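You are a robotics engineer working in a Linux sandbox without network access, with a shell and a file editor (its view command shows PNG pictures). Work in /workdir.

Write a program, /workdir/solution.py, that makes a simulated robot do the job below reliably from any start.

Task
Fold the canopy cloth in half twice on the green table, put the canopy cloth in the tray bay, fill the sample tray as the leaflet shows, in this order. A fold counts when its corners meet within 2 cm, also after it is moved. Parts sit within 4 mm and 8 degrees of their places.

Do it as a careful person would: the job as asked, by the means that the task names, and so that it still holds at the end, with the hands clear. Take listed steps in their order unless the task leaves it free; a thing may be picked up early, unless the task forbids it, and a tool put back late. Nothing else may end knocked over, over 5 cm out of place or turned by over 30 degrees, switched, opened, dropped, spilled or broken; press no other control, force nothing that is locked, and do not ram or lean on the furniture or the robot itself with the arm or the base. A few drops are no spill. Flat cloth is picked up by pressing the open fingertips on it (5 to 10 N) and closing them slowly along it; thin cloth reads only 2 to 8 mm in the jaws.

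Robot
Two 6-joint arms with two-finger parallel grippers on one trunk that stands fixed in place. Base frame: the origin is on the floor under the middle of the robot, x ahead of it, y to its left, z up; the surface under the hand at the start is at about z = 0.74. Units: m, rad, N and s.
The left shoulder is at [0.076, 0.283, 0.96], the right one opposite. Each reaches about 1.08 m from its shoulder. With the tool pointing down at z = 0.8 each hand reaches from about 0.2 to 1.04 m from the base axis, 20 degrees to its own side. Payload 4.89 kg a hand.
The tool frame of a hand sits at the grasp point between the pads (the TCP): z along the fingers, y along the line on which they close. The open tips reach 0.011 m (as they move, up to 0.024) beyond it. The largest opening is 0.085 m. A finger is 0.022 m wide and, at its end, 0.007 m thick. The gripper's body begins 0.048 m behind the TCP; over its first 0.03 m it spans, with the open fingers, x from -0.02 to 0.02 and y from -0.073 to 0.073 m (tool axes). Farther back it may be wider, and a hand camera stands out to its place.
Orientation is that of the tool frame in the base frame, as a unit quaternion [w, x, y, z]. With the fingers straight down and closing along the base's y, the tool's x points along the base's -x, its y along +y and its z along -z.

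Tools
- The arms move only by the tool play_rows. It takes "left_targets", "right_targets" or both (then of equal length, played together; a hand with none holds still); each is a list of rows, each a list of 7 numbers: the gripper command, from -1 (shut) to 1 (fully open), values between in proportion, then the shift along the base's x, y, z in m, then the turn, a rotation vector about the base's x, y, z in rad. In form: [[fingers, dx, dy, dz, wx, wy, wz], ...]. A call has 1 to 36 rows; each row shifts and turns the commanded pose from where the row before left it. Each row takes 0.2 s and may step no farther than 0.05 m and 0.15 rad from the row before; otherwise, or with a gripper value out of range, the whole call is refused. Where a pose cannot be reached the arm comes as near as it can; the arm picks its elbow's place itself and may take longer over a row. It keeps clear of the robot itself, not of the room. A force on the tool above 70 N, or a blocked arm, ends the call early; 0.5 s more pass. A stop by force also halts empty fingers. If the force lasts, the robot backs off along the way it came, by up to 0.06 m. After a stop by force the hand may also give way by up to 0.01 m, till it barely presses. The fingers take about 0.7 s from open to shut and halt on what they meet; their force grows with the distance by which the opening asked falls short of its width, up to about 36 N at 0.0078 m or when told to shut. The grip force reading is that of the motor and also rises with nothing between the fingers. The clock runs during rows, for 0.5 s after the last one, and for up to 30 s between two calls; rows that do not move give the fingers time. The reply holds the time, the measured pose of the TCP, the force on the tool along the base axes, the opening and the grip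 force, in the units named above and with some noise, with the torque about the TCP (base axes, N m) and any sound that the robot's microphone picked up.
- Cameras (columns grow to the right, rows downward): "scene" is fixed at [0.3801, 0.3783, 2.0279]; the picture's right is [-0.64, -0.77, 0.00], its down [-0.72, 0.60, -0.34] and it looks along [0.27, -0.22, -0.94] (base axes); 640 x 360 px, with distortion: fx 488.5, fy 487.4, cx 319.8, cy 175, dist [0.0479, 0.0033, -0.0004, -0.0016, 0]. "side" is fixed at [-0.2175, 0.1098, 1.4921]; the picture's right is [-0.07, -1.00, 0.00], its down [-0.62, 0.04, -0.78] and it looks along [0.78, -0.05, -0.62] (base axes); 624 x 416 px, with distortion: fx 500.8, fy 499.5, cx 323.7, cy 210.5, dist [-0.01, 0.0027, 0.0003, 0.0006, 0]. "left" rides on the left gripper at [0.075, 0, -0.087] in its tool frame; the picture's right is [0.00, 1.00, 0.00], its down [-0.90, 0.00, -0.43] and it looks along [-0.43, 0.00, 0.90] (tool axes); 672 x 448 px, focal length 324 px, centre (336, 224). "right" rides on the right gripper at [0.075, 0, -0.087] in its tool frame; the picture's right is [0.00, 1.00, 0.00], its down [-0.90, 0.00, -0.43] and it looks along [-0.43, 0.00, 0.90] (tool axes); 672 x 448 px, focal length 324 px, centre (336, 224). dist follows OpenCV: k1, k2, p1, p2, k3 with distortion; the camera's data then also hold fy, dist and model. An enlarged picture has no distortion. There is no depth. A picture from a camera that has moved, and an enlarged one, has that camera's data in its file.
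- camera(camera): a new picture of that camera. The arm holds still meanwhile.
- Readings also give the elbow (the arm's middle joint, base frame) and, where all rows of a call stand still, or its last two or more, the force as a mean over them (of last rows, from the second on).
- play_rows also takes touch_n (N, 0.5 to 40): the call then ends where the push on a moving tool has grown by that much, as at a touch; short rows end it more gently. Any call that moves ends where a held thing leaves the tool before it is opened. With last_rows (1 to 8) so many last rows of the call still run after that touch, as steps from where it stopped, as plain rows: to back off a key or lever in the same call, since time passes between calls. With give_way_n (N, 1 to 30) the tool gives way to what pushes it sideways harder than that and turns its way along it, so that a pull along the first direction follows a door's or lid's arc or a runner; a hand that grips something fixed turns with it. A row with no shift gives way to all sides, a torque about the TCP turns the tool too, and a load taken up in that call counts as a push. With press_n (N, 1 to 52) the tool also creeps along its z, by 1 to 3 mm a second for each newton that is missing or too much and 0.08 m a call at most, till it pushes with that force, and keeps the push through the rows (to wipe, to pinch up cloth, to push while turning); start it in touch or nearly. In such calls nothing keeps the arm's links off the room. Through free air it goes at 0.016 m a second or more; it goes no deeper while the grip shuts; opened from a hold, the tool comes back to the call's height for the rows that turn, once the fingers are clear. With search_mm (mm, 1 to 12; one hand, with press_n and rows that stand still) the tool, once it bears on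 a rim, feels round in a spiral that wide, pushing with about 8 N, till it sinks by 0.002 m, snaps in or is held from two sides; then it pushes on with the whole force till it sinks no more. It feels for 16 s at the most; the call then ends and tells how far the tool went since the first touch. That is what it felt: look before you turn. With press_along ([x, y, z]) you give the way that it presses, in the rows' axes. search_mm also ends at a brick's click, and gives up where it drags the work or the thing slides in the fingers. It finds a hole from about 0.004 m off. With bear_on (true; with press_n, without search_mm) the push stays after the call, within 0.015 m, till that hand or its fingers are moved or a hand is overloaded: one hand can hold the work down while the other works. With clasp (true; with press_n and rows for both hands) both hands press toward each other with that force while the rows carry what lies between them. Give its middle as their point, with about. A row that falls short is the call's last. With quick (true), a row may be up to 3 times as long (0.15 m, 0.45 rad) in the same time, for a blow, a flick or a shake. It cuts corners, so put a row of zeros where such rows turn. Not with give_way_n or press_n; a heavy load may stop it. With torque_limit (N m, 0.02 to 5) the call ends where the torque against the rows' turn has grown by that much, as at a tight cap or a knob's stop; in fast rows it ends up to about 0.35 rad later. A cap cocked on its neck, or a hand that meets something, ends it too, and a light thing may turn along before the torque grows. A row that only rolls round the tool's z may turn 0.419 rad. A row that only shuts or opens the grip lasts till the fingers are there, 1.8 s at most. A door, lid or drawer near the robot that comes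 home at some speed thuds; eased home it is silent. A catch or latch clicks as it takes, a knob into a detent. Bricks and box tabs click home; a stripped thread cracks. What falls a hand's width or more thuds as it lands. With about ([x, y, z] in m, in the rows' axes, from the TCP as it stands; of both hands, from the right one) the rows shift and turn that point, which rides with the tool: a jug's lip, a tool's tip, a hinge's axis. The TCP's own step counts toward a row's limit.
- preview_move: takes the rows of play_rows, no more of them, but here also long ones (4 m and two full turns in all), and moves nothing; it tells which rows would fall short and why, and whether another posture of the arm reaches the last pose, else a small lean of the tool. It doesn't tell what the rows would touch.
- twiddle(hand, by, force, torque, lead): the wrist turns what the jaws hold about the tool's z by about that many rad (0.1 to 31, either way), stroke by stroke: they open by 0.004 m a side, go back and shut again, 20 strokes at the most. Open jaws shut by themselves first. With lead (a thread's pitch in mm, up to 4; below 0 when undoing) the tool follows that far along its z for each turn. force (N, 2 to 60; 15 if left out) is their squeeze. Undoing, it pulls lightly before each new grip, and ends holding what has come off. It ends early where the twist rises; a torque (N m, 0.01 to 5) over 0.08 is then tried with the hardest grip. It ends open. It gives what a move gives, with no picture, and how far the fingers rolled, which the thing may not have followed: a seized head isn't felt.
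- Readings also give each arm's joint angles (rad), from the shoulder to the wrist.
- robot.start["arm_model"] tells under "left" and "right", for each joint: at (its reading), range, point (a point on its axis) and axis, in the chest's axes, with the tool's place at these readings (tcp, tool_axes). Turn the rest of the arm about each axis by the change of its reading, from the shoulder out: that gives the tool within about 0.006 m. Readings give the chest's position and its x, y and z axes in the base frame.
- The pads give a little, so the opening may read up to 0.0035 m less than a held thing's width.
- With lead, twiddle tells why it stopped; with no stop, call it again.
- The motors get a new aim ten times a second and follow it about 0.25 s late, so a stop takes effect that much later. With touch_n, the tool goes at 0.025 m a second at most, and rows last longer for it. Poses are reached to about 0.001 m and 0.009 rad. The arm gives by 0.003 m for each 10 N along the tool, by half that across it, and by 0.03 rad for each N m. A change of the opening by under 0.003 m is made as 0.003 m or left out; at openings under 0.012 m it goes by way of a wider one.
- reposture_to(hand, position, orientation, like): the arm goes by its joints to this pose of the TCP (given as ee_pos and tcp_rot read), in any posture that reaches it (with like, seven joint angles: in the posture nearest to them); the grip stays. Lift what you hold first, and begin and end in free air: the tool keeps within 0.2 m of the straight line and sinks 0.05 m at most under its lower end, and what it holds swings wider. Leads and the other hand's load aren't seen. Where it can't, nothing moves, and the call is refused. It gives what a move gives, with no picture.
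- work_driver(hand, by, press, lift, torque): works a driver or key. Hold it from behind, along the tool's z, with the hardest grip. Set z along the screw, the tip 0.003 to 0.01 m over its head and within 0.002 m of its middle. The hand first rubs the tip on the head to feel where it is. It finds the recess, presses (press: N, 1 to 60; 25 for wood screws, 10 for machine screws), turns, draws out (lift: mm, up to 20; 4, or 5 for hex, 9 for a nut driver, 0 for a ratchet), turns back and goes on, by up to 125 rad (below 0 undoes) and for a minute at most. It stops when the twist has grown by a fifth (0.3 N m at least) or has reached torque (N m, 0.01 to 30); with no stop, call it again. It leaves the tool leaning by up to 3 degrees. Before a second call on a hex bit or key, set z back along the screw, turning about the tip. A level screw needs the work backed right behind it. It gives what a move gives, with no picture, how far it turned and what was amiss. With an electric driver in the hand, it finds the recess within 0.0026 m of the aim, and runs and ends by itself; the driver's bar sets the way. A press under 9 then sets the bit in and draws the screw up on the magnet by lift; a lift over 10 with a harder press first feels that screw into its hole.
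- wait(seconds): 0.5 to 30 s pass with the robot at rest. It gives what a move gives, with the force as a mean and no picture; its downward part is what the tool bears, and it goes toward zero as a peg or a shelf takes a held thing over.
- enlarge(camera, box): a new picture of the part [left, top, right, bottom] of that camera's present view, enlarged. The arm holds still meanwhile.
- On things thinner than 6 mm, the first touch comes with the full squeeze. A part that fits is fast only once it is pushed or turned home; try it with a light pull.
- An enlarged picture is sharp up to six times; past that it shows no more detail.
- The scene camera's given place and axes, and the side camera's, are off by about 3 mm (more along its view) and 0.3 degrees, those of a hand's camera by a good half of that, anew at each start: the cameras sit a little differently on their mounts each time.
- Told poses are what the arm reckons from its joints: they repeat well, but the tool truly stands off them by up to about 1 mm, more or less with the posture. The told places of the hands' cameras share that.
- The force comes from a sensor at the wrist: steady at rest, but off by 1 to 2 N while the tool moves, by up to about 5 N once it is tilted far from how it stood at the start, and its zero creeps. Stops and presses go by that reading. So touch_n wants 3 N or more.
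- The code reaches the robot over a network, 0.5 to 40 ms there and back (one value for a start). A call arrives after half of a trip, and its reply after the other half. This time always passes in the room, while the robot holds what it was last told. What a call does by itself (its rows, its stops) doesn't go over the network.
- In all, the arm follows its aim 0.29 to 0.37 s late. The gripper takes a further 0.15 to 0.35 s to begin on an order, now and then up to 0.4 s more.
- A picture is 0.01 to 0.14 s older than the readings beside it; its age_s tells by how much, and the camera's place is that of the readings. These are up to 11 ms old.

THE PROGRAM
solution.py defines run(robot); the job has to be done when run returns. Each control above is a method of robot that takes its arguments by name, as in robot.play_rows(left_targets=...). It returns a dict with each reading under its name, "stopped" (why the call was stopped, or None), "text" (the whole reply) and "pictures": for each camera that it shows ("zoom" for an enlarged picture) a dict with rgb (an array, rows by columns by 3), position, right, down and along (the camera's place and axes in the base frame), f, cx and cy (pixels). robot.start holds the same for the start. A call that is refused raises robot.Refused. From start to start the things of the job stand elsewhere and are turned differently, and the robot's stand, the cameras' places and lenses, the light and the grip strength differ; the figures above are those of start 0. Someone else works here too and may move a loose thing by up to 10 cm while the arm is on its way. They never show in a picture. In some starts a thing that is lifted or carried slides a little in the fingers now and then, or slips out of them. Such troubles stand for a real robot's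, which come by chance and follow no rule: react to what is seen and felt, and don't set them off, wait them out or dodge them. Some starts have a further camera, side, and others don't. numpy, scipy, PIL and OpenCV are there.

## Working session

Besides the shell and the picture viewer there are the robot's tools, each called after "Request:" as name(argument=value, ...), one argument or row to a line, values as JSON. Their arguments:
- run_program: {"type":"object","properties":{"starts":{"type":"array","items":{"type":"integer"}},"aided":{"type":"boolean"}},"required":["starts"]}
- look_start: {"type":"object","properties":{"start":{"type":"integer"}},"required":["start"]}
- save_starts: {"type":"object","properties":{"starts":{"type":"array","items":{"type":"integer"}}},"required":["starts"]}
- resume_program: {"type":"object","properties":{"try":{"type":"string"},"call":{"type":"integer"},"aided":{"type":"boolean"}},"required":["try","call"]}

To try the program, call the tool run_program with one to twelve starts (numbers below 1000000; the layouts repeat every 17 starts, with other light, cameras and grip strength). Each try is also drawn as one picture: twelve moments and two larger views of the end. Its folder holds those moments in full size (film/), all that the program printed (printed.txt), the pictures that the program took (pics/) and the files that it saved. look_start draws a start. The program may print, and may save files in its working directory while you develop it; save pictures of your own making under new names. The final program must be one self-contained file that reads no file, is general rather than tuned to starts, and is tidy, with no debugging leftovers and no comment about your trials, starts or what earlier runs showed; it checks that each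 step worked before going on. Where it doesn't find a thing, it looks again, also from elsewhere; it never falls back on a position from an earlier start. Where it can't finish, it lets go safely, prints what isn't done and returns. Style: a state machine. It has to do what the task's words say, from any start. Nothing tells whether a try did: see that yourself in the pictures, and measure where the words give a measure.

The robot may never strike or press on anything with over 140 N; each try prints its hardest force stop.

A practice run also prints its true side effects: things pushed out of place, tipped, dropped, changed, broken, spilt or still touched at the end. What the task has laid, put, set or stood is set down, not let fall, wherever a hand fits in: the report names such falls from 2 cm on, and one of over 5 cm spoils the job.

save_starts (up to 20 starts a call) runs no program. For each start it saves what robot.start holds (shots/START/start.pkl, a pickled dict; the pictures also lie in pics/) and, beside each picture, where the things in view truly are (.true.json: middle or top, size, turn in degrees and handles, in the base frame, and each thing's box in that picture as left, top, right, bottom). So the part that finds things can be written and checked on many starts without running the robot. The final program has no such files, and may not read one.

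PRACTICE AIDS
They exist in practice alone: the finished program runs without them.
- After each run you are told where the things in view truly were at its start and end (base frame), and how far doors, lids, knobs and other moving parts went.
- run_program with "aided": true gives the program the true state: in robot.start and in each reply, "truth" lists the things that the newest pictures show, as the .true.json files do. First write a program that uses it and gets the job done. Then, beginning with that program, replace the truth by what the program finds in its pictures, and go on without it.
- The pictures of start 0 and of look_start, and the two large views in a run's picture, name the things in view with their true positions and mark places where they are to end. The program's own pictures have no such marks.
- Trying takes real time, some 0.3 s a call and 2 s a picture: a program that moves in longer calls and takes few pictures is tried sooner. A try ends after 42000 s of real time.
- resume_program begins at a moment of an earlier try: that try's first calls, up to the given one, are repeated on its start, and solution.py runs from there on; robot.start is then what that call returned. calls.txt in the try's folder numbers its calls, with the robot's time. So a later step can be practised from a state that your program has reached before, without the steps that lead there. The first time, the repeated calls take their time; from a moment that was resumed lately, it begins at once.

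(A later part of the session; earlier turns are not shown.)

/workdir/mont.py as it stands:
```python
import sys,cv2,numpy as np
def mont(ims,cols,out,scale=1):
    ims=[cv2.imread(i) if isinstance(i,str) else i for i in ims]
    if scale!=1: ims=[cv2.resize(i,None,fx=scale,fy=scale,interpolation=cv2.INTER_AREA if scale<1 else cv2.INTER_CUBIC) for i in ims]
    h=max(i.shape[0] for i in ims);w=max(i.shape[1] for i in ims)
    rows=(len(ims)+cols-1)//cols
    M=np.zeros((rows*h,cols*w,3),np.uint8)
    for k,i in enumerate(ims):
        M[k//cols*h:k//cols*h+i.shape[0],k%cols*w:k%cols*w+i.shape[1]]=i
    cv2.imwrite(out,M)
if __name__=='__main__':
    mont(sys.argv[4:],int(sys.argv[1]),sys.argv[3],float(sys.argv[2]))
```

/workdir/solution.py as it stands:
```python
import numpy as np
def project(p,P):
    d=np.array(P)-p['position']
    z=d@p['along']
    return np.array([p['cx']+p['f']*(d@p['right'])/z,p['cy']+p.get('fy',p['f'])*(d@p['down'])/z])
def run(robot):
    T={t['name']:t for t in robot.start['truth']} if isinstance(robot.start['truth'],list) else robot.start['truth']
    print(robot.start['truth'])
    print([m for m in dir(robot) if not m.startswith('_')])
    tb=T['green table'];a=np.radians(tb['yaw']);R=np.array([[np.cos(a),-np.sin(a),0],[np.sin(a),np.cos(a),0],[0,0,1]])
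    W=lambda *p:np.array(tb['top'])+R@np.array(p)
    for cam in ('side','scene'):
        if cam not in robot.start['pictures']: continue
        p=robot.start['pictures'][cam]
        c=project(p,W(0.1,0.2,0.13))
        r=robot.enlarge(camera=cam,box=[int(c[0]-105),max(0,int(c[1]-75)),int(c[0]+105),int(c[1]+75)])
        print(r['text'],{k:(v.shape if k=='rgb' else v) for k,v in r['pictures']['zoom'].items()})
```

Request:
run_program(
  starts=[0,4],
  aided=true,
)

```text
start 0: the program ran to its end; ended at 0 s after 2 calls; force stops 0; side effects: none; picture: runs/002_start0/film.png
truly, at the start (base frame, m): canopy cloth middle [0.931, 0.224, 0.753], its own corners [[0.91, 0.359, 0.752], [0.917, 0.258, 0.741], [0.978, 0.168, 0.741], [1.018, 0.222, 0.75]], 32% lying open; green table top [0.919, 0.156, 0.74], turned -135.0 degrees; tray bay top [0.742, 0.015, 0.745], turned -135.0 degrees; red sample handle middle [0.691, -0.185, 0.779], turned -102.0 degrees; black sample handle middle [0.507, -0.157, 0.779], turned 111.0 degrees; blue sample handle middle [0.427, -0.041, 0.779], turned 53.0 degrees; yellow sample handle middle [0.56, -0.097, 0.779], turned -43.0 degrees; black sample runner middle [0.375, 0.048, 0.762], turned 74.0 degrees; white sample runner middle [0.483, 0.016, 0.762], turned 166.0 degrees; brown sample knob middle [0.313, -0.018, 0.759], turned 105.0 degrees; pink sample knob middle [0.65, -0.121, 0.759], turned -32.0 degrees; brown sample ferrule middle [0.441, 0.044, 0.767], turned 25.0 degrees; gold sample ferrule middle [0.764, -0.296, 0.767], turned -16.0 degrees; silver sample finial middle [0.507, -0.034, 0.755], turned 59.0 degrees; teal sample finial middle [0.649, -0.273, 0.755], turned 65.0 degrees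; sample tray middle [0.677, 0.08, 0.752], turned -135.0 degrees
truly, at the end (base frame, m): canopy cloth middle [0.931, 0.224, 0.753], its own corners [[0.91, 0.359, 0.752], [0.917, 0.258, 0.741], [0.978, 0.168, 0.741], [1.018, 0.222, 0.75]], 32% lying open; green table top [0.919, 0.156, 0.74], turned -135.0 degrees; tray bay top [0.742, 0.015, 0.745], turned -135.0 degrees; red sample handle middle [0.691, -0.185, 0.779], turned -102.0 degrees; black sample handle middle [0.507, -0.157, 0.779], turned 111.0 degrees; blue sample handle middle [0.427, -0.041, 0.779], turned 53.0 degrees; yellow sample handle middle [0.56, -0.097, 0.779], turned -43.0 degrees; black sample runner middle [0.375, 0.048, 0.762], turned 74.0 degrees; white sample runner middle [0.483, 0.016, 0.762], turned 166.0 degrees; brown sample knob middle [0.313, -0.018, 0.759], turned 105.0 degrees; pink sample knob middle [0.65, -0.121, 0.759], turned -32.0 degrees; brown sample ferrule middle [0.441, 0.044, 0.767], turned 25.0 degrees; gold sample ferrule middle [0.764, -0.296, 0.767], turned -16.0 degrees; silver sample finial middle [0.507, -0.034, 0.755], turned 59.0 degrees; teal sample finial middle [0.649, -0.273, 0.755], turned 65.0 degrees; sample tray middle [0.677, 0.08, 0.752], turned -135.0 degrees
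e': [0.042, 0.04, 0.078], 'yaw': -102.0, 'tilt': 0, 'foot_top_z': [0.74, 0.818]}, {'name': 'black sample handle', 'centre': [0.507, -0.157, 0.779], 'size': [0.042, 0.04, 0.078], 'yaw': 111.0, 'tilt': 0, 'foot_top_z': [0.74, 0.818]}, {'name': 'blue sample handle', 'centre': [0.427, -0.041, 0.779], 'size': [0.042, 0.04, 0.078], 'yaw': 53.0, 'tilt': 0, 'foot_top_z': [0.74, 0.818]}, {'name': 'yellow sample handle', 'centre': [0.56, -0.097, 0.779], 'size': [0.042, 0.04, 0.078], 'yaw': -43.0, 'tilt': 0, 'foot_top_z': [0.74, 0.818]}, {'name': 'black sample runner', 'centre': [0.375, 0.048, 0.762], 'size': [0.03, 0.03, 0.045], 'yaw': 74.0, 'tilt': 0, 'foot_top_z': [0.74, 0.785]}, {'name': 'white sample runner', 'centre': [0.483, 0.016, 0.762], 'size': [0.03, 0.03, 0.045], 'yaw': 166.0, 'tilt': 0, 'foot_top_z': [0.74, 0.785]}, {'name': 'brown sample knob', 'centre': [0.313, -0.018, 0.759], 'size': [0.036, 0.036, 0.038], 'yaw': 105.0, 'tilt': 0, 'foot_top_z': [0.74, 0.778]}, {'name': 'pink sample knob', 'centre': [0.65, -0.121, 0.759], 'size': [0.036, 0.036, 0.038], 'yaw': -32.0, 'tilt': 0, 'foot_top_z': [0.74, 0.778]}, {'name': 'brown sample ferrule', 'centre': [0.441, 0.044, 0.767], 'size': [0.019, 0.019, 0.055], 'yaw': 25.0, 'tilt': 0, 'foot_top_z': [0.74, 0.795]}, {'name': 'gold sample ferrule', 'centre': [0.764, -0.296, 0.767], 'size': [0.019, 0.019, 0.055], 'yaw': -16.0, 'tilt': 0, 'foot_top_z': [0.74, 0.795]}, {'name': 'silver sample finial', 'centre': [0.507, -0.034, 0.755], 'size': [0.024, 0.024, 0.03], 'yaw': 59.0, 'tilt': 0, 'foot_top_z': [0.74, 0.77]}, {'name': 'teal sample finial', 'centre': [0.649, -0.273, 0.755], 'size': [0.024, 0.024, 0.03], 'yaw': 65.0, 'tilt': 0, 'foot_top_z': [0.74, 0.77]}, {'name': 'sample tray', 'centre': [0.677, 0.08, 0.752], 'size': [0.212,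 0.37, 0.024], 'yaw': -135.0, 'tilt': 0, 'foot_top_z': [0.74, 0.764]}]
['Refused', 'start']
2.75 times; it has an f, cx and cy of its own {'position': array([-0.2175,  0.1098,  1.4921]), 'right': array([-0.0683, -0.9977,  0.    ]), 'down': array([-0.6216,  0.0425, -0.7822]), 'along': array([ 0.7803, -0.0534, -0.6231]), 'f': 1375.1, 'cx': 228.7, 'cy': 486.7, 'age_s': 0.11, 'rgb': (414, 624, 3)}
2.57 times; it has an f, cx and cy of its own {'position': array([0.3801, 0.3783, 2.0279]), 'right': array([-0.6405, -0.768 ,  0.    ]), 'down': array([-0.7208,  0.6011, -0.345 ]), 'along': array([ 0.265 , -0.221 , -0.9386]), 'f': 1256.5, 'cx': 372.8, 'cy': 448.1, 'age_s': 0.084, 'rgb': (358, 640, 3)}

start 4: the program ran to its end; ended at 0 s after 2 calls; force stops 0; side effects: none; picture: runs/002_start4/film.png
truly, at the start (base frame, m): canopy cloth middle [0.858, 0.254, 0.755], its own corners [[0.74, 0.301, 0.741], [0.836, 0.264, 0.741], [0.899, 0.257, 0.741], [0.844, 0.281, 0.77]], 27% lying open; green table top [0.94, 0.16, 0.74], turned -90.0 degrees; tray bay top [0.914, -0.065, 0.745], turned -90.0 degrees; red sample handle middle [0.857, -0.322, 0.779], turned -37.0 degrees; black sample handle middle [1.063, -0.156, 0.779], turned 148.0 degrees; blue sample handle middle [0.742, -0.381, 0.779], turned 125.0 degrees; yellow sample handle middle [0.929, -0.381, 0.779], turned -118.0 degrees; black sample runner middle [0.982, -0.218, 0.762], turned 32.0 degrees; white sample runner middle [0.78, -0.314, 0.762], turned -169.0 degrees; brown sample knob middle [0.716, -0.231, 0.759], turned -177.0 degrees; pink sample knob middle [0.665, -0.332, 0.759], turned 16.0 degrees; brown sample ferrule middle [1.042, -0.289, 0.767], turned -124.0 degrees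; gold sample ferrule middle [0.769, -0.25, 0.767], turned 169.0 degrees; silver sample finial middle [0.663, -0.227, 0.755], turned 139.0 degrees; teal sample finial middle [0.928, -0.304, 0.755], turned -151.0 degrees
truly, at the end (base frame, m): canopy cloth middle [0.858, 0.254, 0.755], its own corners [[0.74, 0.301, 0.741], [0.836, 0.264, 0.741], [0.899, 0.257, 0.741], [0.844, 0.281, 0.77]], 27% lying open; green table top [0.94, 0.16, 0.74], turned -90.0 degrees; tray bay top [0.914, -0.065, 0.745], turned -90.0 degrees; red sample handle middle [0.857, -0.322, 0.779], turned -37.0 degrees; black sample handle middle [1.063, -0.156, 0.779], turned 148.0 degrees; blue sample handle middle [0.742, -0.381, 0.779], turned 125.0 degrees; yellow sample handle middle [0.929, -0.381, 0.779], turned -118.0 degrees; black sample runner middle [0.982, -0.218, 0.762], turned 32.0 degrees; white sample runner middle [0.78, -0.314, 0.762], turned -169.0 degrees; brown sample knob middle [0.716, -0.231, 0.759], turned -177.0 degrees; pink sample knob middle [0.665, -0.332, 0.759], turned 16.0 degrees; brown sample ferrule middle [1.042, -0.289, 0.767], turned -124.0 degrees; gold sample ferrule middle [0.769, -0.25, 0.767], turned 169.0 degrees; silver sample finial middle [0.663, -0.227, 0.755], turned 139.0 degrees; teal sample finial middle [0.928, -0.304, 0.755], turned -151.0 degrees
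': [0.914, -0.065, 0.745], 'size': [0.2, 0.174], 'yaw': -90.0}, {'name': 'red sample handle', 'centre': [0.857, -0.322, 0.779], 'size': [0.042, 0.04, 0.078], 'yaw': -37.0, 'tilt': 0, 'foot_top_z': [0.74, 0.818]}, {'name': 'black sample handle', 'centre': [1.063, -0.156, 0.779], 'size': [0.042, 0.04, 0.078], 'yaw': 148.0, 'tilt': 0, 'foot_top_z': [0.74, 0.818]}, {'name': 'blue sample handle', 'centre': [0.742, -0.381, 0.779], 'size': [0.042, 0.04, 0.078], 'yaw': 125.0, 'tilt': 0, 'foot_top_z': [0.74, 0.818]}, {'name': 'yellow sample handle', 'centre': [0.929, -0.381, 0.779], 'size': [0.042, 0.04, 0.078], 'yaw': -118.0, 'tilt': 0, 'foot_top_z': [0.74, 0.818]}, {'name': 'black sample runner', 'centre': [0.982, -0.218, 0.762], 'size': [0.03, 0.03, 0.045], 'yaw': 32.0, 'tilt': 0, 'foot_top_z': [0.74, 0.785]}, {'name': 'white sample runner', 'centre': [0.78, -0.314, 0.762], 'size': [0.03, 0.03, 0.045], 'yaw': -169.0, 'tilt': 0, 'foot_top_z': [0.74, 0.785]}, {'name': 'brown sample knob', 'centre': [0.716, -0.231, 0.759], 'size': [0.036, 0.036, 0.038], 'yaw': -177.0, 'tilt': 0, 'foot_top_z': [0.74, 0.778]}, {'name': 'pink sample knob', 'centre': [0.665, -0.332, 0.759], 'size': [0.036, 0.036, 0.038], 'yaw': 16.0, 'tilt': 0, 'foot_top_z': [0.74, 0.778]}, {'name': 'brown sample ferrule', 'centre': [1.042, -0.289, 0.767], 'size': [0.019, 0.019, 0.055], 'yaw': -124.0, 'tilt': 0, 'foot_top_z': [0.74, 0.795]}, {'name': 'gold sample ferrule', 'centre': [0.769, -0.25, 0.767], 'size': [0.019, 0.019, 0.055], 'yaw': 169.0, 'tilt': 0, 'foot_top_z': [0.74, 0.795]}, {'name': 'silver sample finial', 'centre': [0.663, -0.227, 0.755], 'size': [0.024, 0.024, 0.03], 'yaw': 139.0, 'tilt': 0, 'foot_top_z': [0.74, 0.77]}, {'name': 'teal sample finial', 'centre': [0.928, -0.304, 0.755], 'size': [0.024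, 0.024, 0.03], 'yaw': -151.0, 'tilt': 0, 'foot_top_z': [0.74, 0.77]}]
['Refused', 'start']
2.74 times; it has an f, cx and cy of its own {'position': array([ 0.5487, -0.5988,  1.7724]), 'right': array([ 0.9076, -0.4198,  0.    ]), 'down': array([-0.3577, -0.7732, -0.5237]), 'along': array([ 0.2199,  0.4753, -0.8519]), 'f': 1127.0, 'cx': 71.8, 'cy': 440.0, 'age_s': 0.044, 'rgb': (414, 624, 3)}
2.40 times; it has an f, cx and cy of its own {'position': array([0.4719, 0.1553, 2.0366]), 'right': array([-0.4655, -0.885 ,  0.    ]), 'down': array([-0.843 ,  0.4434, -0.3046]), 'along': array([ 0.2696, -0.1418, -0.9525]), 'f': 1170.5, 'cx': 523.3, 'cy': 403.4, 'age_s': 0.015, 'rgb': (358, 640, 3)}
```

```bash
cd /workdir; ls -R runs/002_start0; python3 mont.py 2 1.5 tmp/a.png runs/002_start*/pics/*zoom*.png; cat runs/002_start0/calls.txt
```

```text
runs/002_start0:
calls.txt
film
film.png
pics
printed.txt
solution.py

runs/002_start0/film:
00_0s.png
01_0s.png
02_0s.png
03_0s.png
04_0s.png
05_0s.png
06_0s.png
07_0s.png
08_0s.png
09_0s.png
10_0s.png
11_0s.png

runs/002_start0/pics:
000_left.json
000_left.png
000_right.json
000_right.png
000_scene.json
000_scene.png
000_side.json
000_side.png
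001_zoom.json
001_zoom.png
002_zoom.json
002_zoom.png
1 0.1 s enlarge
2 0.1 s enlarge
```

View /workdir/tmp/a.png

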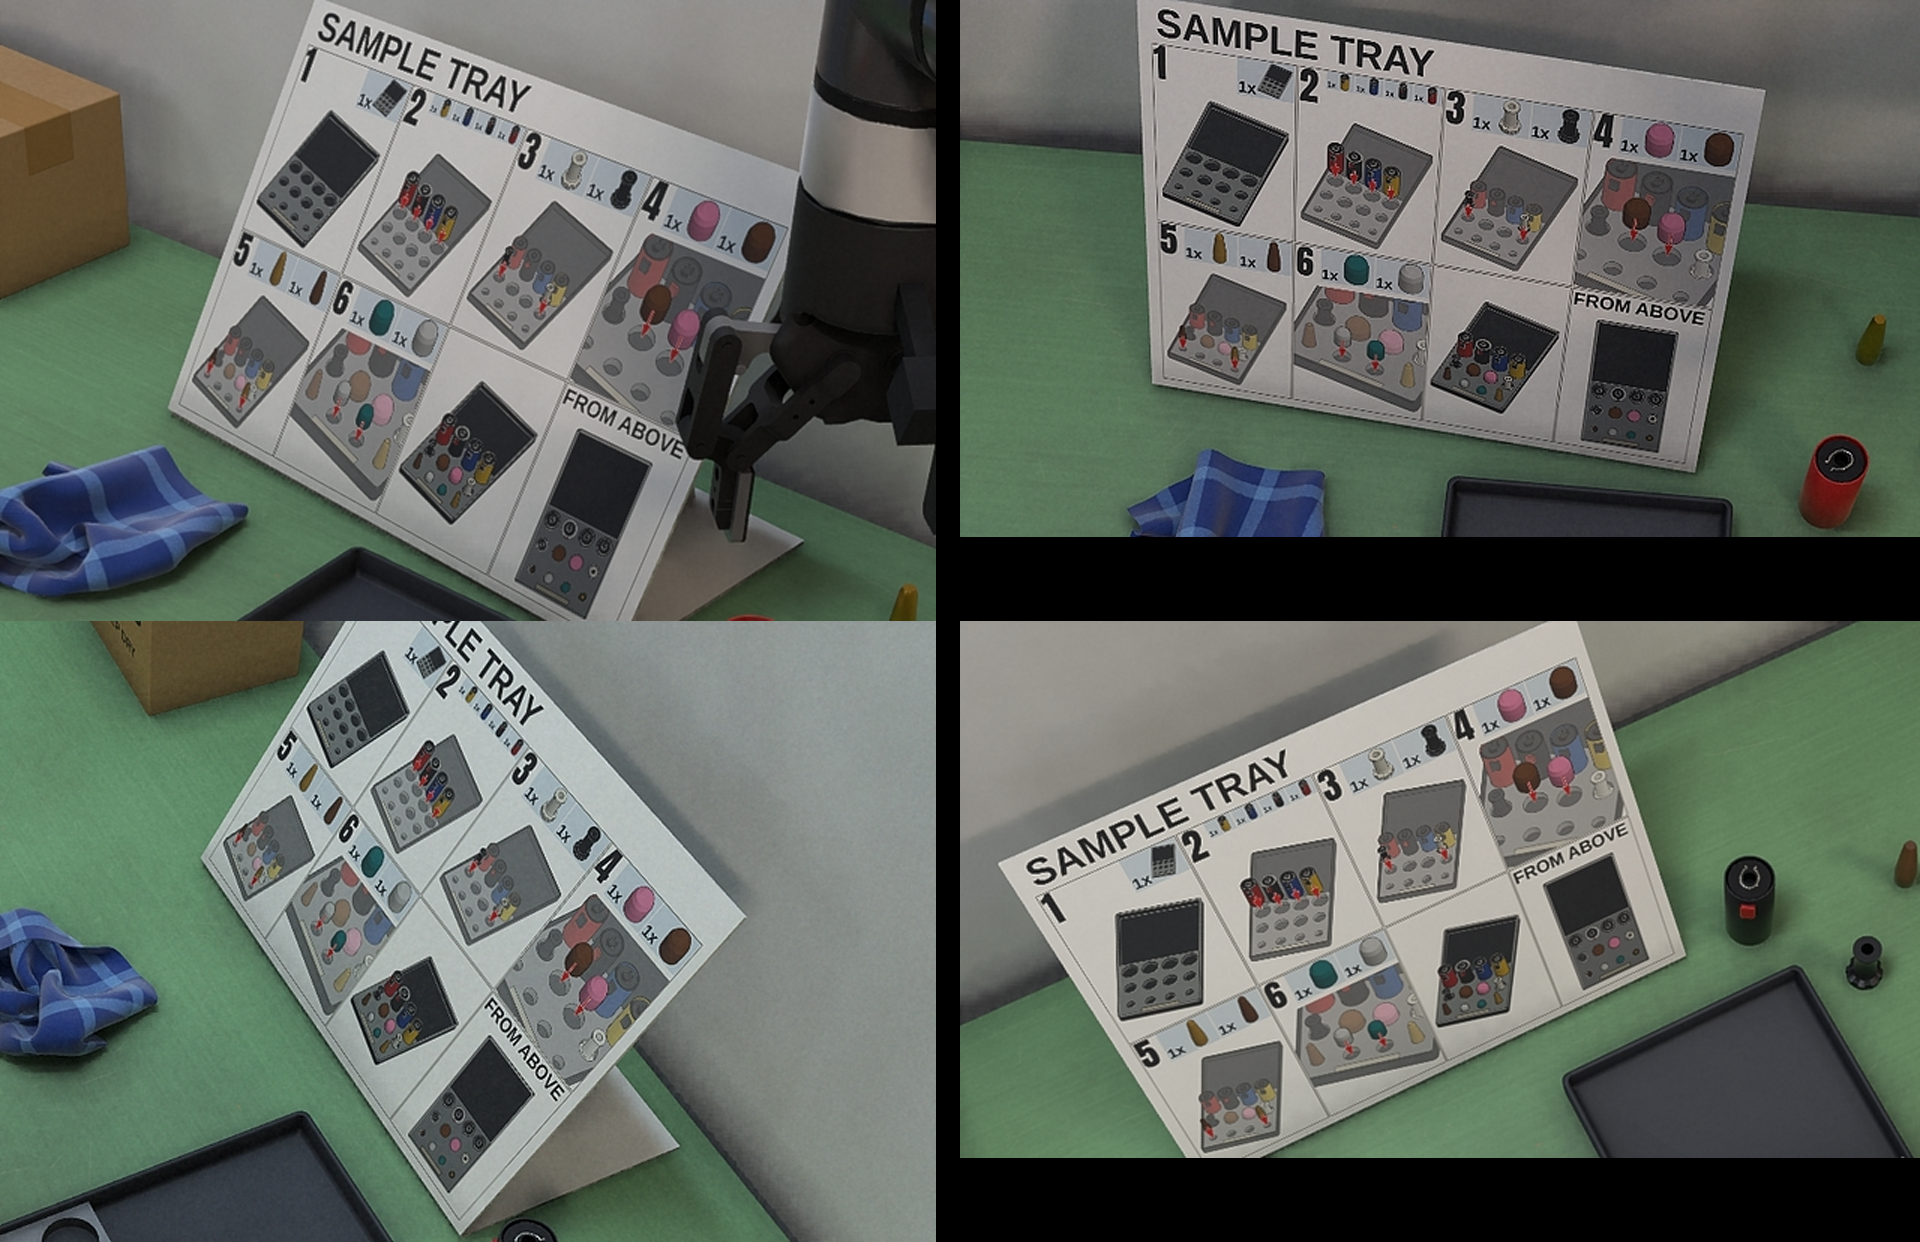

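```bash
cd /workdir; cat > lib0.py <<'E'
import numpy as np, cv2, pickle
from scipy.spatial.transform import Rotation as Rot
np.set_printoptions(precision=4,suppress=True,linewidth=200)
def project(p,P):
    d=np.array(P)-p['position']
    z=d@p['along']
    return np.array([p['cx']+p['f']*(d@p['right'])/z,p['cy']+p.get('fy',p['f'])*(d@p['down'])/z])
def q2r(q): return Rot.from_quat([q[1],q[2],q[3],q[0]])
def down(yaw,tilt=0,az=0):
    r=Rot.from_euler('z',yaw)*Rot.from_quat([0,1,0,0])
    return Rot.from_rotvec(tilt*np.array([np.sin(az),-np.cos(az),0]))*r
class Bot:
    def __init__(s,robot):
        s.r=robot;s.last=robot.start;s.g={'left':1,'right':1}
        T={t['name']:t for t in robot.start['truth']}
        tb=T['green table'];s.a=a=np.radians(tb['yaw']);s.R=np.array([[np.cos(a),-np.sin(a),0],[np.sin(a),np.cos(a),0],[0,0,1]]);s.o=np.array(tb['top'])
        s.T=T
    def W(s,*p): return s.o+s.R@np.array(p)
    def L(s,p): return (np.array(p)-s.o)@s.R
    def call(s,n,**k):
        r=getattr(s.r,n)(**k)
        if 'left_ee_pos' in r: s.last=r
        for t in r.get('truth') or []: s.T[t['name']]=t
        return r
    def pos(s,h): return np.array(s.last[h+'_ee_pos'])
    def rot(s,h): return q2r(s.last[h+'_tcp_rot'])
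    def move(s,h,p=None,R=None,g=None,step=0.045,**k):
        p0=s.pos(h);R0=s.rot(h)
        d=np.zeros(3) if p is None else np.array(p)-p0
        w=np.zeros(3) if R is None else (R*R0.inv()).as_rotvec()
        if g is not None: s.g[h]=g
        n=max(1,int(np.ceil(max(np.linalg.norm(d)/step,np.linalg.norm(w)/0.14))))
        rows=[[s.g[h],*(d/n),*(w/n)]]*n
        for i in range(0,n,36):
            r=s.call('play_rows',**{h+'_targets':[[float(x) for x in q] for q in rows[i:i+36]]},**k)
            if r['stopped']: print('stopped',r['stopped']);break
        return r
    def zoom(s,cam,c,z,pic=None):
        h,w=s.r.start['pictures'][cam]['rgb'].shape[:2]
        l=int(np.clip(c[0]-w/z/2,0,w-w/z));t=int(np.clip(c[1]-h/z/2,0,h-h/z))
        return s.call('enlarge',camera=cam,box=[l,t,l+int(w/z),t+int(h/z)])['pictures']['zoom']
E
cat lib0.py - > solution.py <<'E'
def run(robot):
    b=Bot(robot)
    b.move('left',b.W(-0.15,-0.3,0.35))
    # look at leaflet
    R=down(b.a+np.pi/2,0.6,b.a+np.pi/2)
    r=b.move('right',b.W(0.3,-0.1,0.3))
    print(r['text'],list(r['pictures']))
    r=b.move('right',b.W(0.16,-0.04,0.22),R)
    print(r['text'],list(r['pictures']))
    p=b.call('camera',camera='right')['pictures']['right']
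    for u in (190,340,490):
        for v in (100,230):
            b.zoom('right',(u,v),3)
    r=b.move('right',b.W(0.225,-0.15,0.22),down(b.a+np.pi/2,0.43,b.a-np.pi/2))
    print(r['text'])
    p=b.call('camera',camera='right')['pictures']['right']
    for n,t in b.T.items():
        if 'sample' in n and 'tray' not in n:
            b.zoom('side',project(robot.start['pictures']['side'],t['centre']),8)
E
```

```text
(no output)
```

Request:
run_program(
  starts=[4],
  aided=true,
)

```text
start 4: the program ran to its end; ended at 9 s after 24 calls; force stops 0; side effects: none; picture: runs/003_start4/film.png
truly, at the start (base frame, m): canopy cloth middle [0.858, 0.254, 0.755], its own corners [[0.74, 0.301, 0.741], [0.836, 0.264, 0.741], [0.899, 0.257, 0.741], [0.844, 0.281, 0.77]], 27% lying open; green table top [0.94, 0.16, 0.74], turned -90.0 degrees; tray bay top [0.914, -0.065, 0.745], turned -90.0 degrees; red sample handle middle [0.857, -0.322, 0.779], turned -37.0 degrees; black sample handle middle [1.063, -0.156, 0.779], turned 148.0 degrees; blue sample handle middle [0.742, -0.381, 0.779], turned 125.0 degrees; yellow sample handle middle [0.929, -0.381, 0.779], turned -118.0 degrees; black sample runner middle [0.982, -0.218, 0.762], turned 32.0 degrees; white sample runner middle [0.78, -0.314, 0.762], turned -169.0 degrees; brown sample knob middle [0.716, -0.231, 0.759], turned -177.0 degrees; pink sample knob middle [0.665, -0.332, 0.759], turned 16.0 degrees; brown sample ferrule middle [1.042, -0.289, 0.767], turned -124.0 degrees; gold sample ferrule middle [0.769, -0.25, 0.767], turned 169.0 degrees; silver sample finial middle [0.663, -0.227, 0.755], turned 139.0 degrees; teal sample finial middle [0.928, -0.304, 0.755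], turned -151.0 degrees
truly, at the end (base frame, m): canopy cloth middle [0.858, 0.254, 0.755], its own corners [[0.74, 0.301, 0.741], [0.836, 0.264, 0.741], [0.899, 0.257, 0.741], [0.844, 0.281, 0.77]], 27% lying open; green table top [0.94, 0.16, 0.74], turned -90.0 degrees; tray bay top [0.914, -0.065, 0.745], turned -90.0 degrees; red sample handle middle [0.857, -0.322, 0.779], turned -37.0 degrees; black sample handle middle [1.063, -0.156, 0.779], turned 148.0 degrees; blue sample handle middle [0.742, -0.381, 0.779], turned 125.0 degrees; yellow sample handle middle [0.929, -0.381, 0.779], turned -118.0 degrees; black sample runner middle [0.982, -0.218, 0.762], turned 32.0 degrees; white sample runner middle [0.78, -0.314, 0.762], turned -169.0 degrees; brown sample knob middle [0.716, -0.231, 0.759], turned -177.0 degrees; pink sample knob middle [0.665, -0.332, 0.759], turned 16.0 degrees; brown sample ferrule middle [1.042, -0.289, 0.767], turned -124.0 degrees; gold sample ferrule middle [0.769, -0.25, 0.767], turned 169.0 degrees; silver sample finial middle [0.663, -0.227, 0.755], turned 139.0 degrees; teal sample finial middle [0.928, -0.304, 0.755], turned -151.0 degrees; sample tray middle [0.822, -0.065, 0.752], turned -90.0 degrees
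time: 3.5
left_ee_pos: [0.6395, 0.3097, 1.0905]
left_tcp_rot: [0.001, 0.0, 1.0, 0.0]
left_contact_force: [-0.5, 0.1, -0.2]
left_moment: [-0.01, -0.06, 0.01]
left_width: 0.0851
left_grip_force: 0.2
left_joint angles: [-0.042, 0.201, 0.0, 1.482, 1.686, 1.571, -0.042]
left_elbow: [0.1451, 0.417, 1.3758]
right_ee_pos: [0.8396, -0.1392, 1.0403]
right_tcp_rot: [0.0, 0.0, 1.0, -0.001]
right_contact_force: [-0.2, -0.1, -0.2]
right_moment: [0.02, -0.02, 0.01]
right_width: 0.0851
right_grip_force: 0.0
right_joint angles: [0.183, 0.888, 0.0, 0.543, 1.431, 1.573, 0.183]
right_elbow: [0.383, -0.353, 1.2279]
right joints allow a turn about the tool's z of: [2.793, -3.142]
chest position: [-0.0001, -0.0, 0.9599]
chest axes: [[1.0, 0.0001, 0.0003], [-0.0001, 1.0, -0.0001], [-0.0003, 0.0001, 1.0]] []
time: 5.9
left_ee_pos: [0.6401, 0.3096, 1.0902]
left_tcp_rot: [0.0, 0.0, 1.0, 0.0]
left_contact_force: [0.1, -0.2, 0.1]
left_moment: [0.03, 0.01, 0.01]
left_width: 0.0851
left_grip_force: 0.0
left_joint angles: [-0.042, 0.202, 0.0, 1.482, 1.684, 1.571, -0.042]
left_elbow: [0.1461, 0.4171, 1.376]
right_ee_pos: [0.9003, -0.0018, 0.9596]
right_tcp_rot: [0.294, 0.0, 0.956, 0.0]
right_contact_force: [-0.8, 2.2, -0.7]
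right_moment: [-0.24, -0.11, -0.12]
right_width: 0.0851
right_grip_force: 0.0
right_joint angles: [0.372, 0.948, 0.0, 0.887, 2.398, 1.777, 0.312]
right_elbow: [0.3791, -0.2879, 1.208]
right joints allow a turn about the tool's z of: [2.618, -3.316]
chest position: [0.0001, -0.0001, 0.9599]
chest axes: [[1.0, 0.0, 0.0], [0.0, 1.0, 0.0], [0.0, 0.0, 1.0]] []
time: 8.9
left_ee_pos: [0.6401, 0.3096, 1.0902]
left_tcp_rot: [0.0, 0.0, 1.0, 0.0]
left_contact_force: [0.1, -0.6, -0.4]
left_moment: [0.08, 0.01, 0.0]
left_width: 0.0851
left_grip_force: 0.0
left_joint angles: [-0.042, 0.202, 0.0, 1.482, 1.684, 1.571, -0.042]
left_elbow: [0.1461, 0.4171, 1.376]
right_ee_pos: [0.809, -0.0524, 0.9579]
right_tcp_rot: [-0.113, 0.001, 0.994, 0.002]
right_contact_force: [0.1, -1.1, 0.1]
right_moment: [0.15, 0.0, -0.02]
right_width: 0.0851
right_grip_force: 0.1
right_joint angles: [0.276, 1.215, 0.0, 0.079, 1.075, 1.506, 0.271]
right_elbow: [0.4411, -0.305, 1.1079]
right hand out of reach, approached as far as the arm can: row 7 (row 7: joint 3 at its end (1 is at the shoulder); short by 0.006 m and 0.07 rad)
right joints allow a turn about the tool's z of: [2.793, -3.316]
chest position: [0.0001, -0.0001, 0.9599]
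chest axes: [[1.0, 0.0, 0.0], [0.0, 1.0, 0.0], [0.0, 0.0, 1.0]]
```

```bash
cd /workdir; ls runs/003_start4/pics/*.png; cd runs/003_start4/pics; python3 /workdir/mont.py 3 1 /workdir/tmp/a.png 00[1-8]*.png;  python3 /workdir/mont.py 4 0.75 /workdir/tmp/b.png 009*.png 0[12]*.png
```

```text
runs/003_start4/pics/000_left.png
runs/003_start4/pics/000_right.png
runs/003_start4/pics/000_scene.png
runs/003_start4/pics/000_side.png
runs/003_start4/pics/005_right.png
runs/003_start4/pics/006_zoom.png
runs/003_start4/pics/007_zoom.png
runs/003_start4/pics/008_zoom.png
runs/003_start4/pics/009_zoom.png
runs/003_start4/pics/010_zoom.png
runs/003_start4/pics/011_zoom.png
runs/003_start4/pics/013_right.png
runs/003_start4/pics/014_zoom.png
runs/003_start4/pics/015_zoom.png
runs/003_start4/pics/016_zoom.png
runs/003_start4/pics/017_zoom.png
runs/003_start4/pics/018_zoom.png
runs/003_start4/pics/019_zoom.png
runs/003_start4/pics/020_zoom.png
runs/003_start4/pics/021_zoom.png
runs/003_start4/pics/022_zoom.png
runs/003_start4/pics/023_zoom.png
runs/003_start4/pics/024_zoom.png
runs/003_start4/pics/025_zoom.png
```

View /workdir/tmp/a.png

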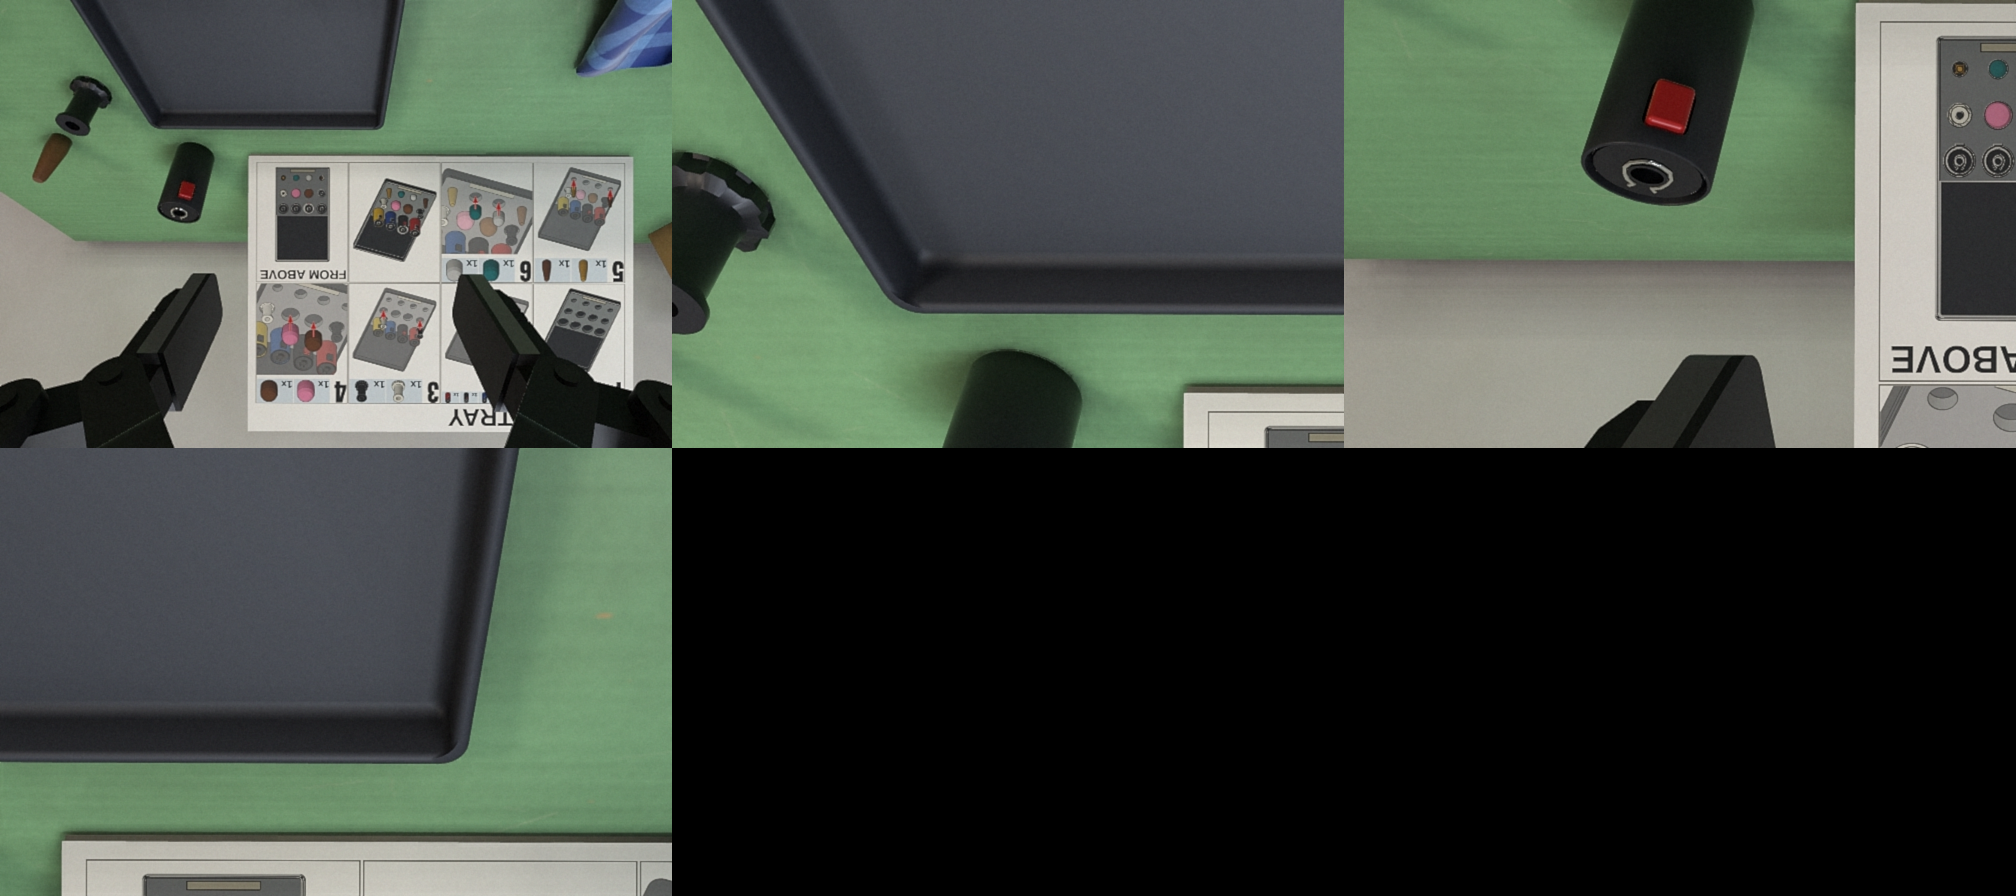

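View /workdir/tmp/b.png

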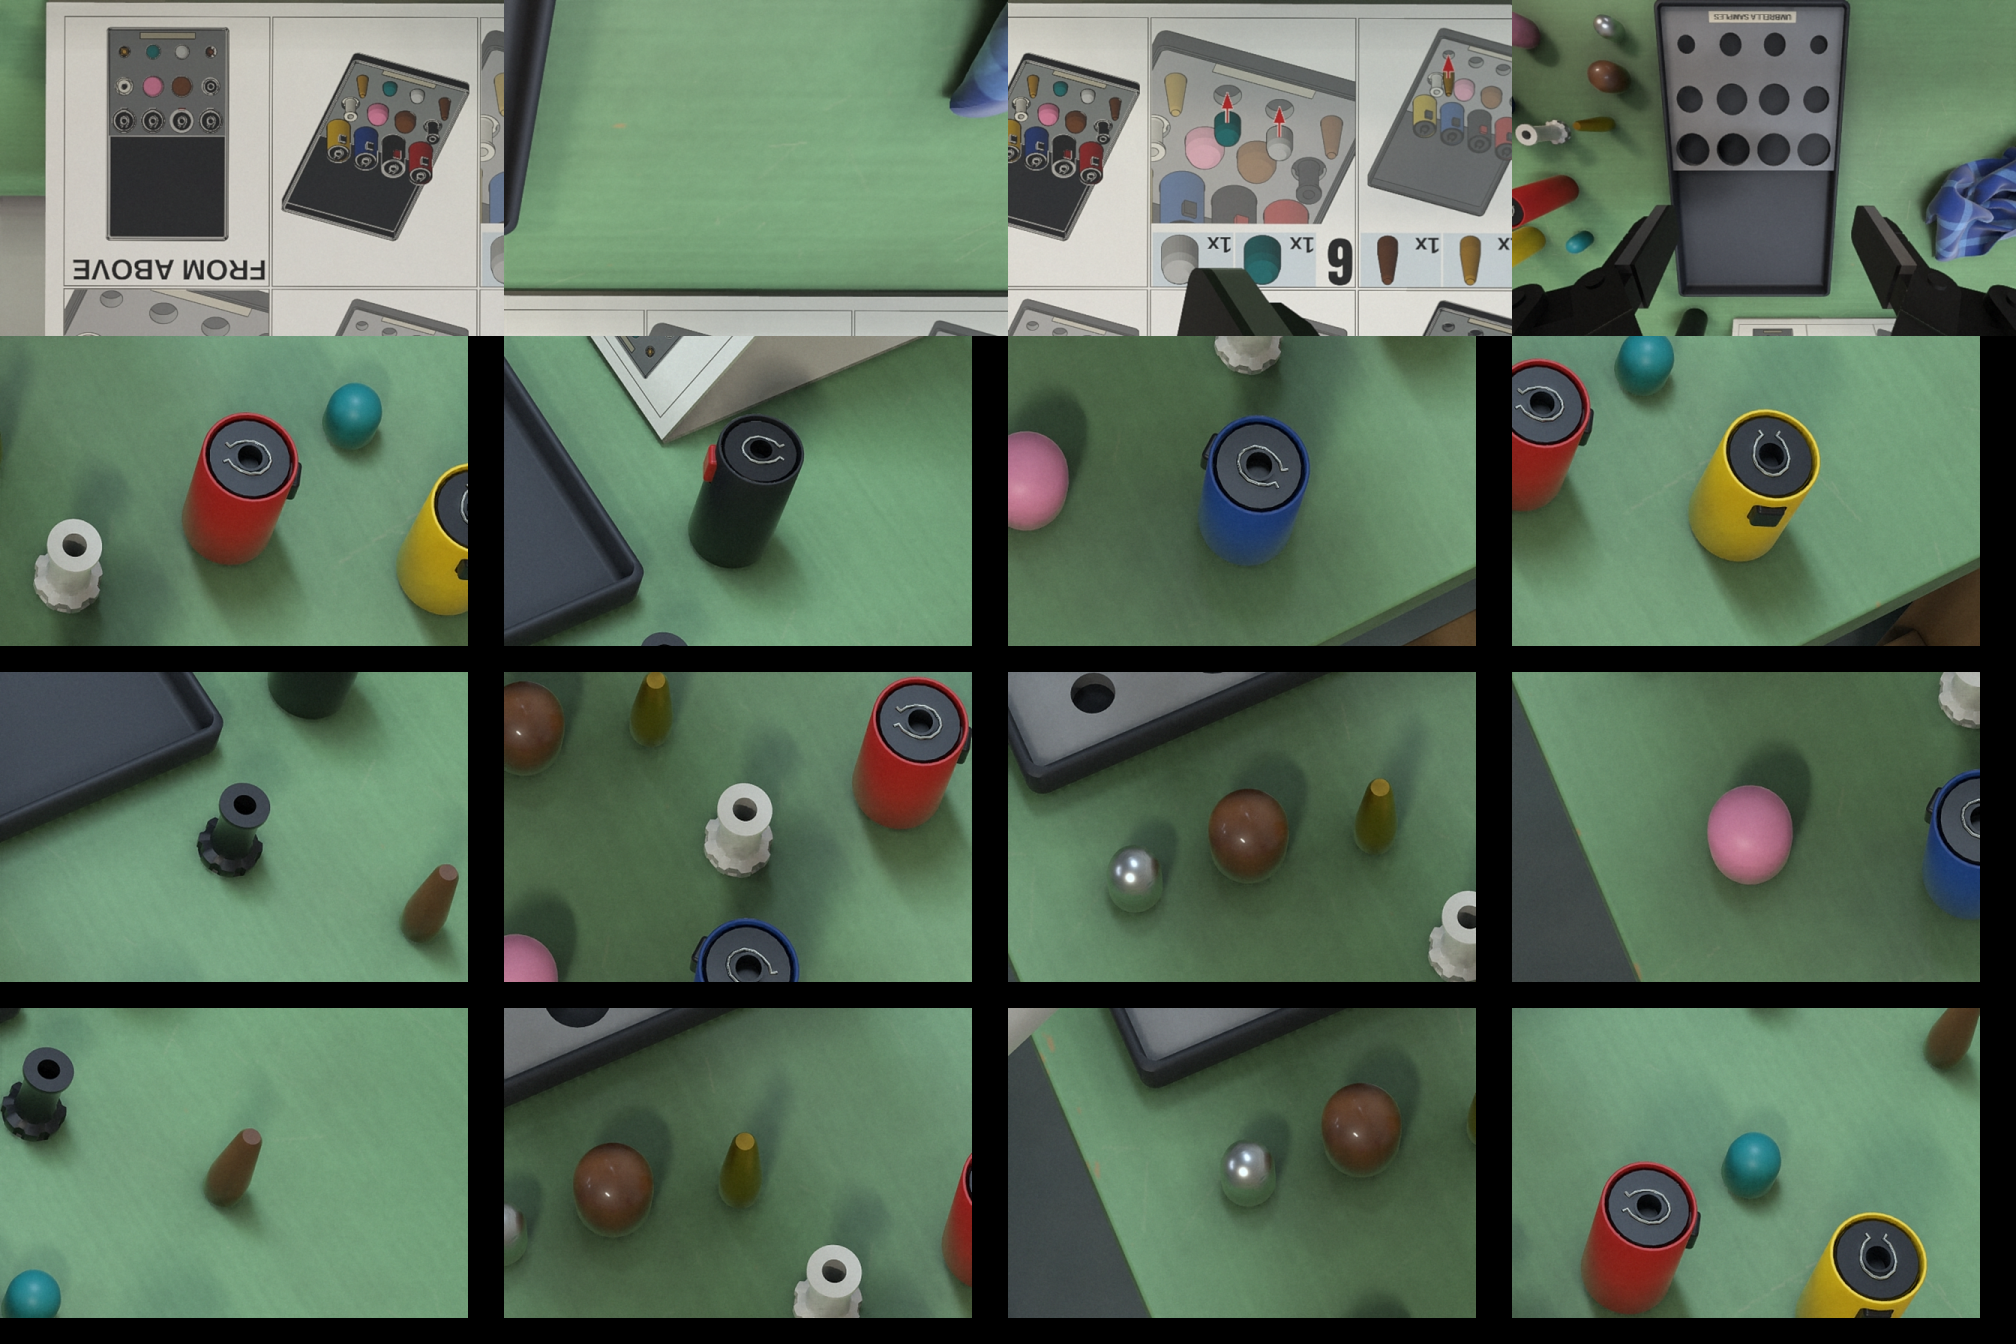

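```bash
cd /workdir; python3 -c "
import cv2
i=cv2.imread('runs/003_start4/pics/009_zoom.png')[10:340,100:660][::-1,::-1]
cv2.imwrite('tmp/a.png',cv2.resize(i,None,fx=3,fy=3,interpolation=cv2.INTER_CUBIC))"
```

```text
(no output)
```

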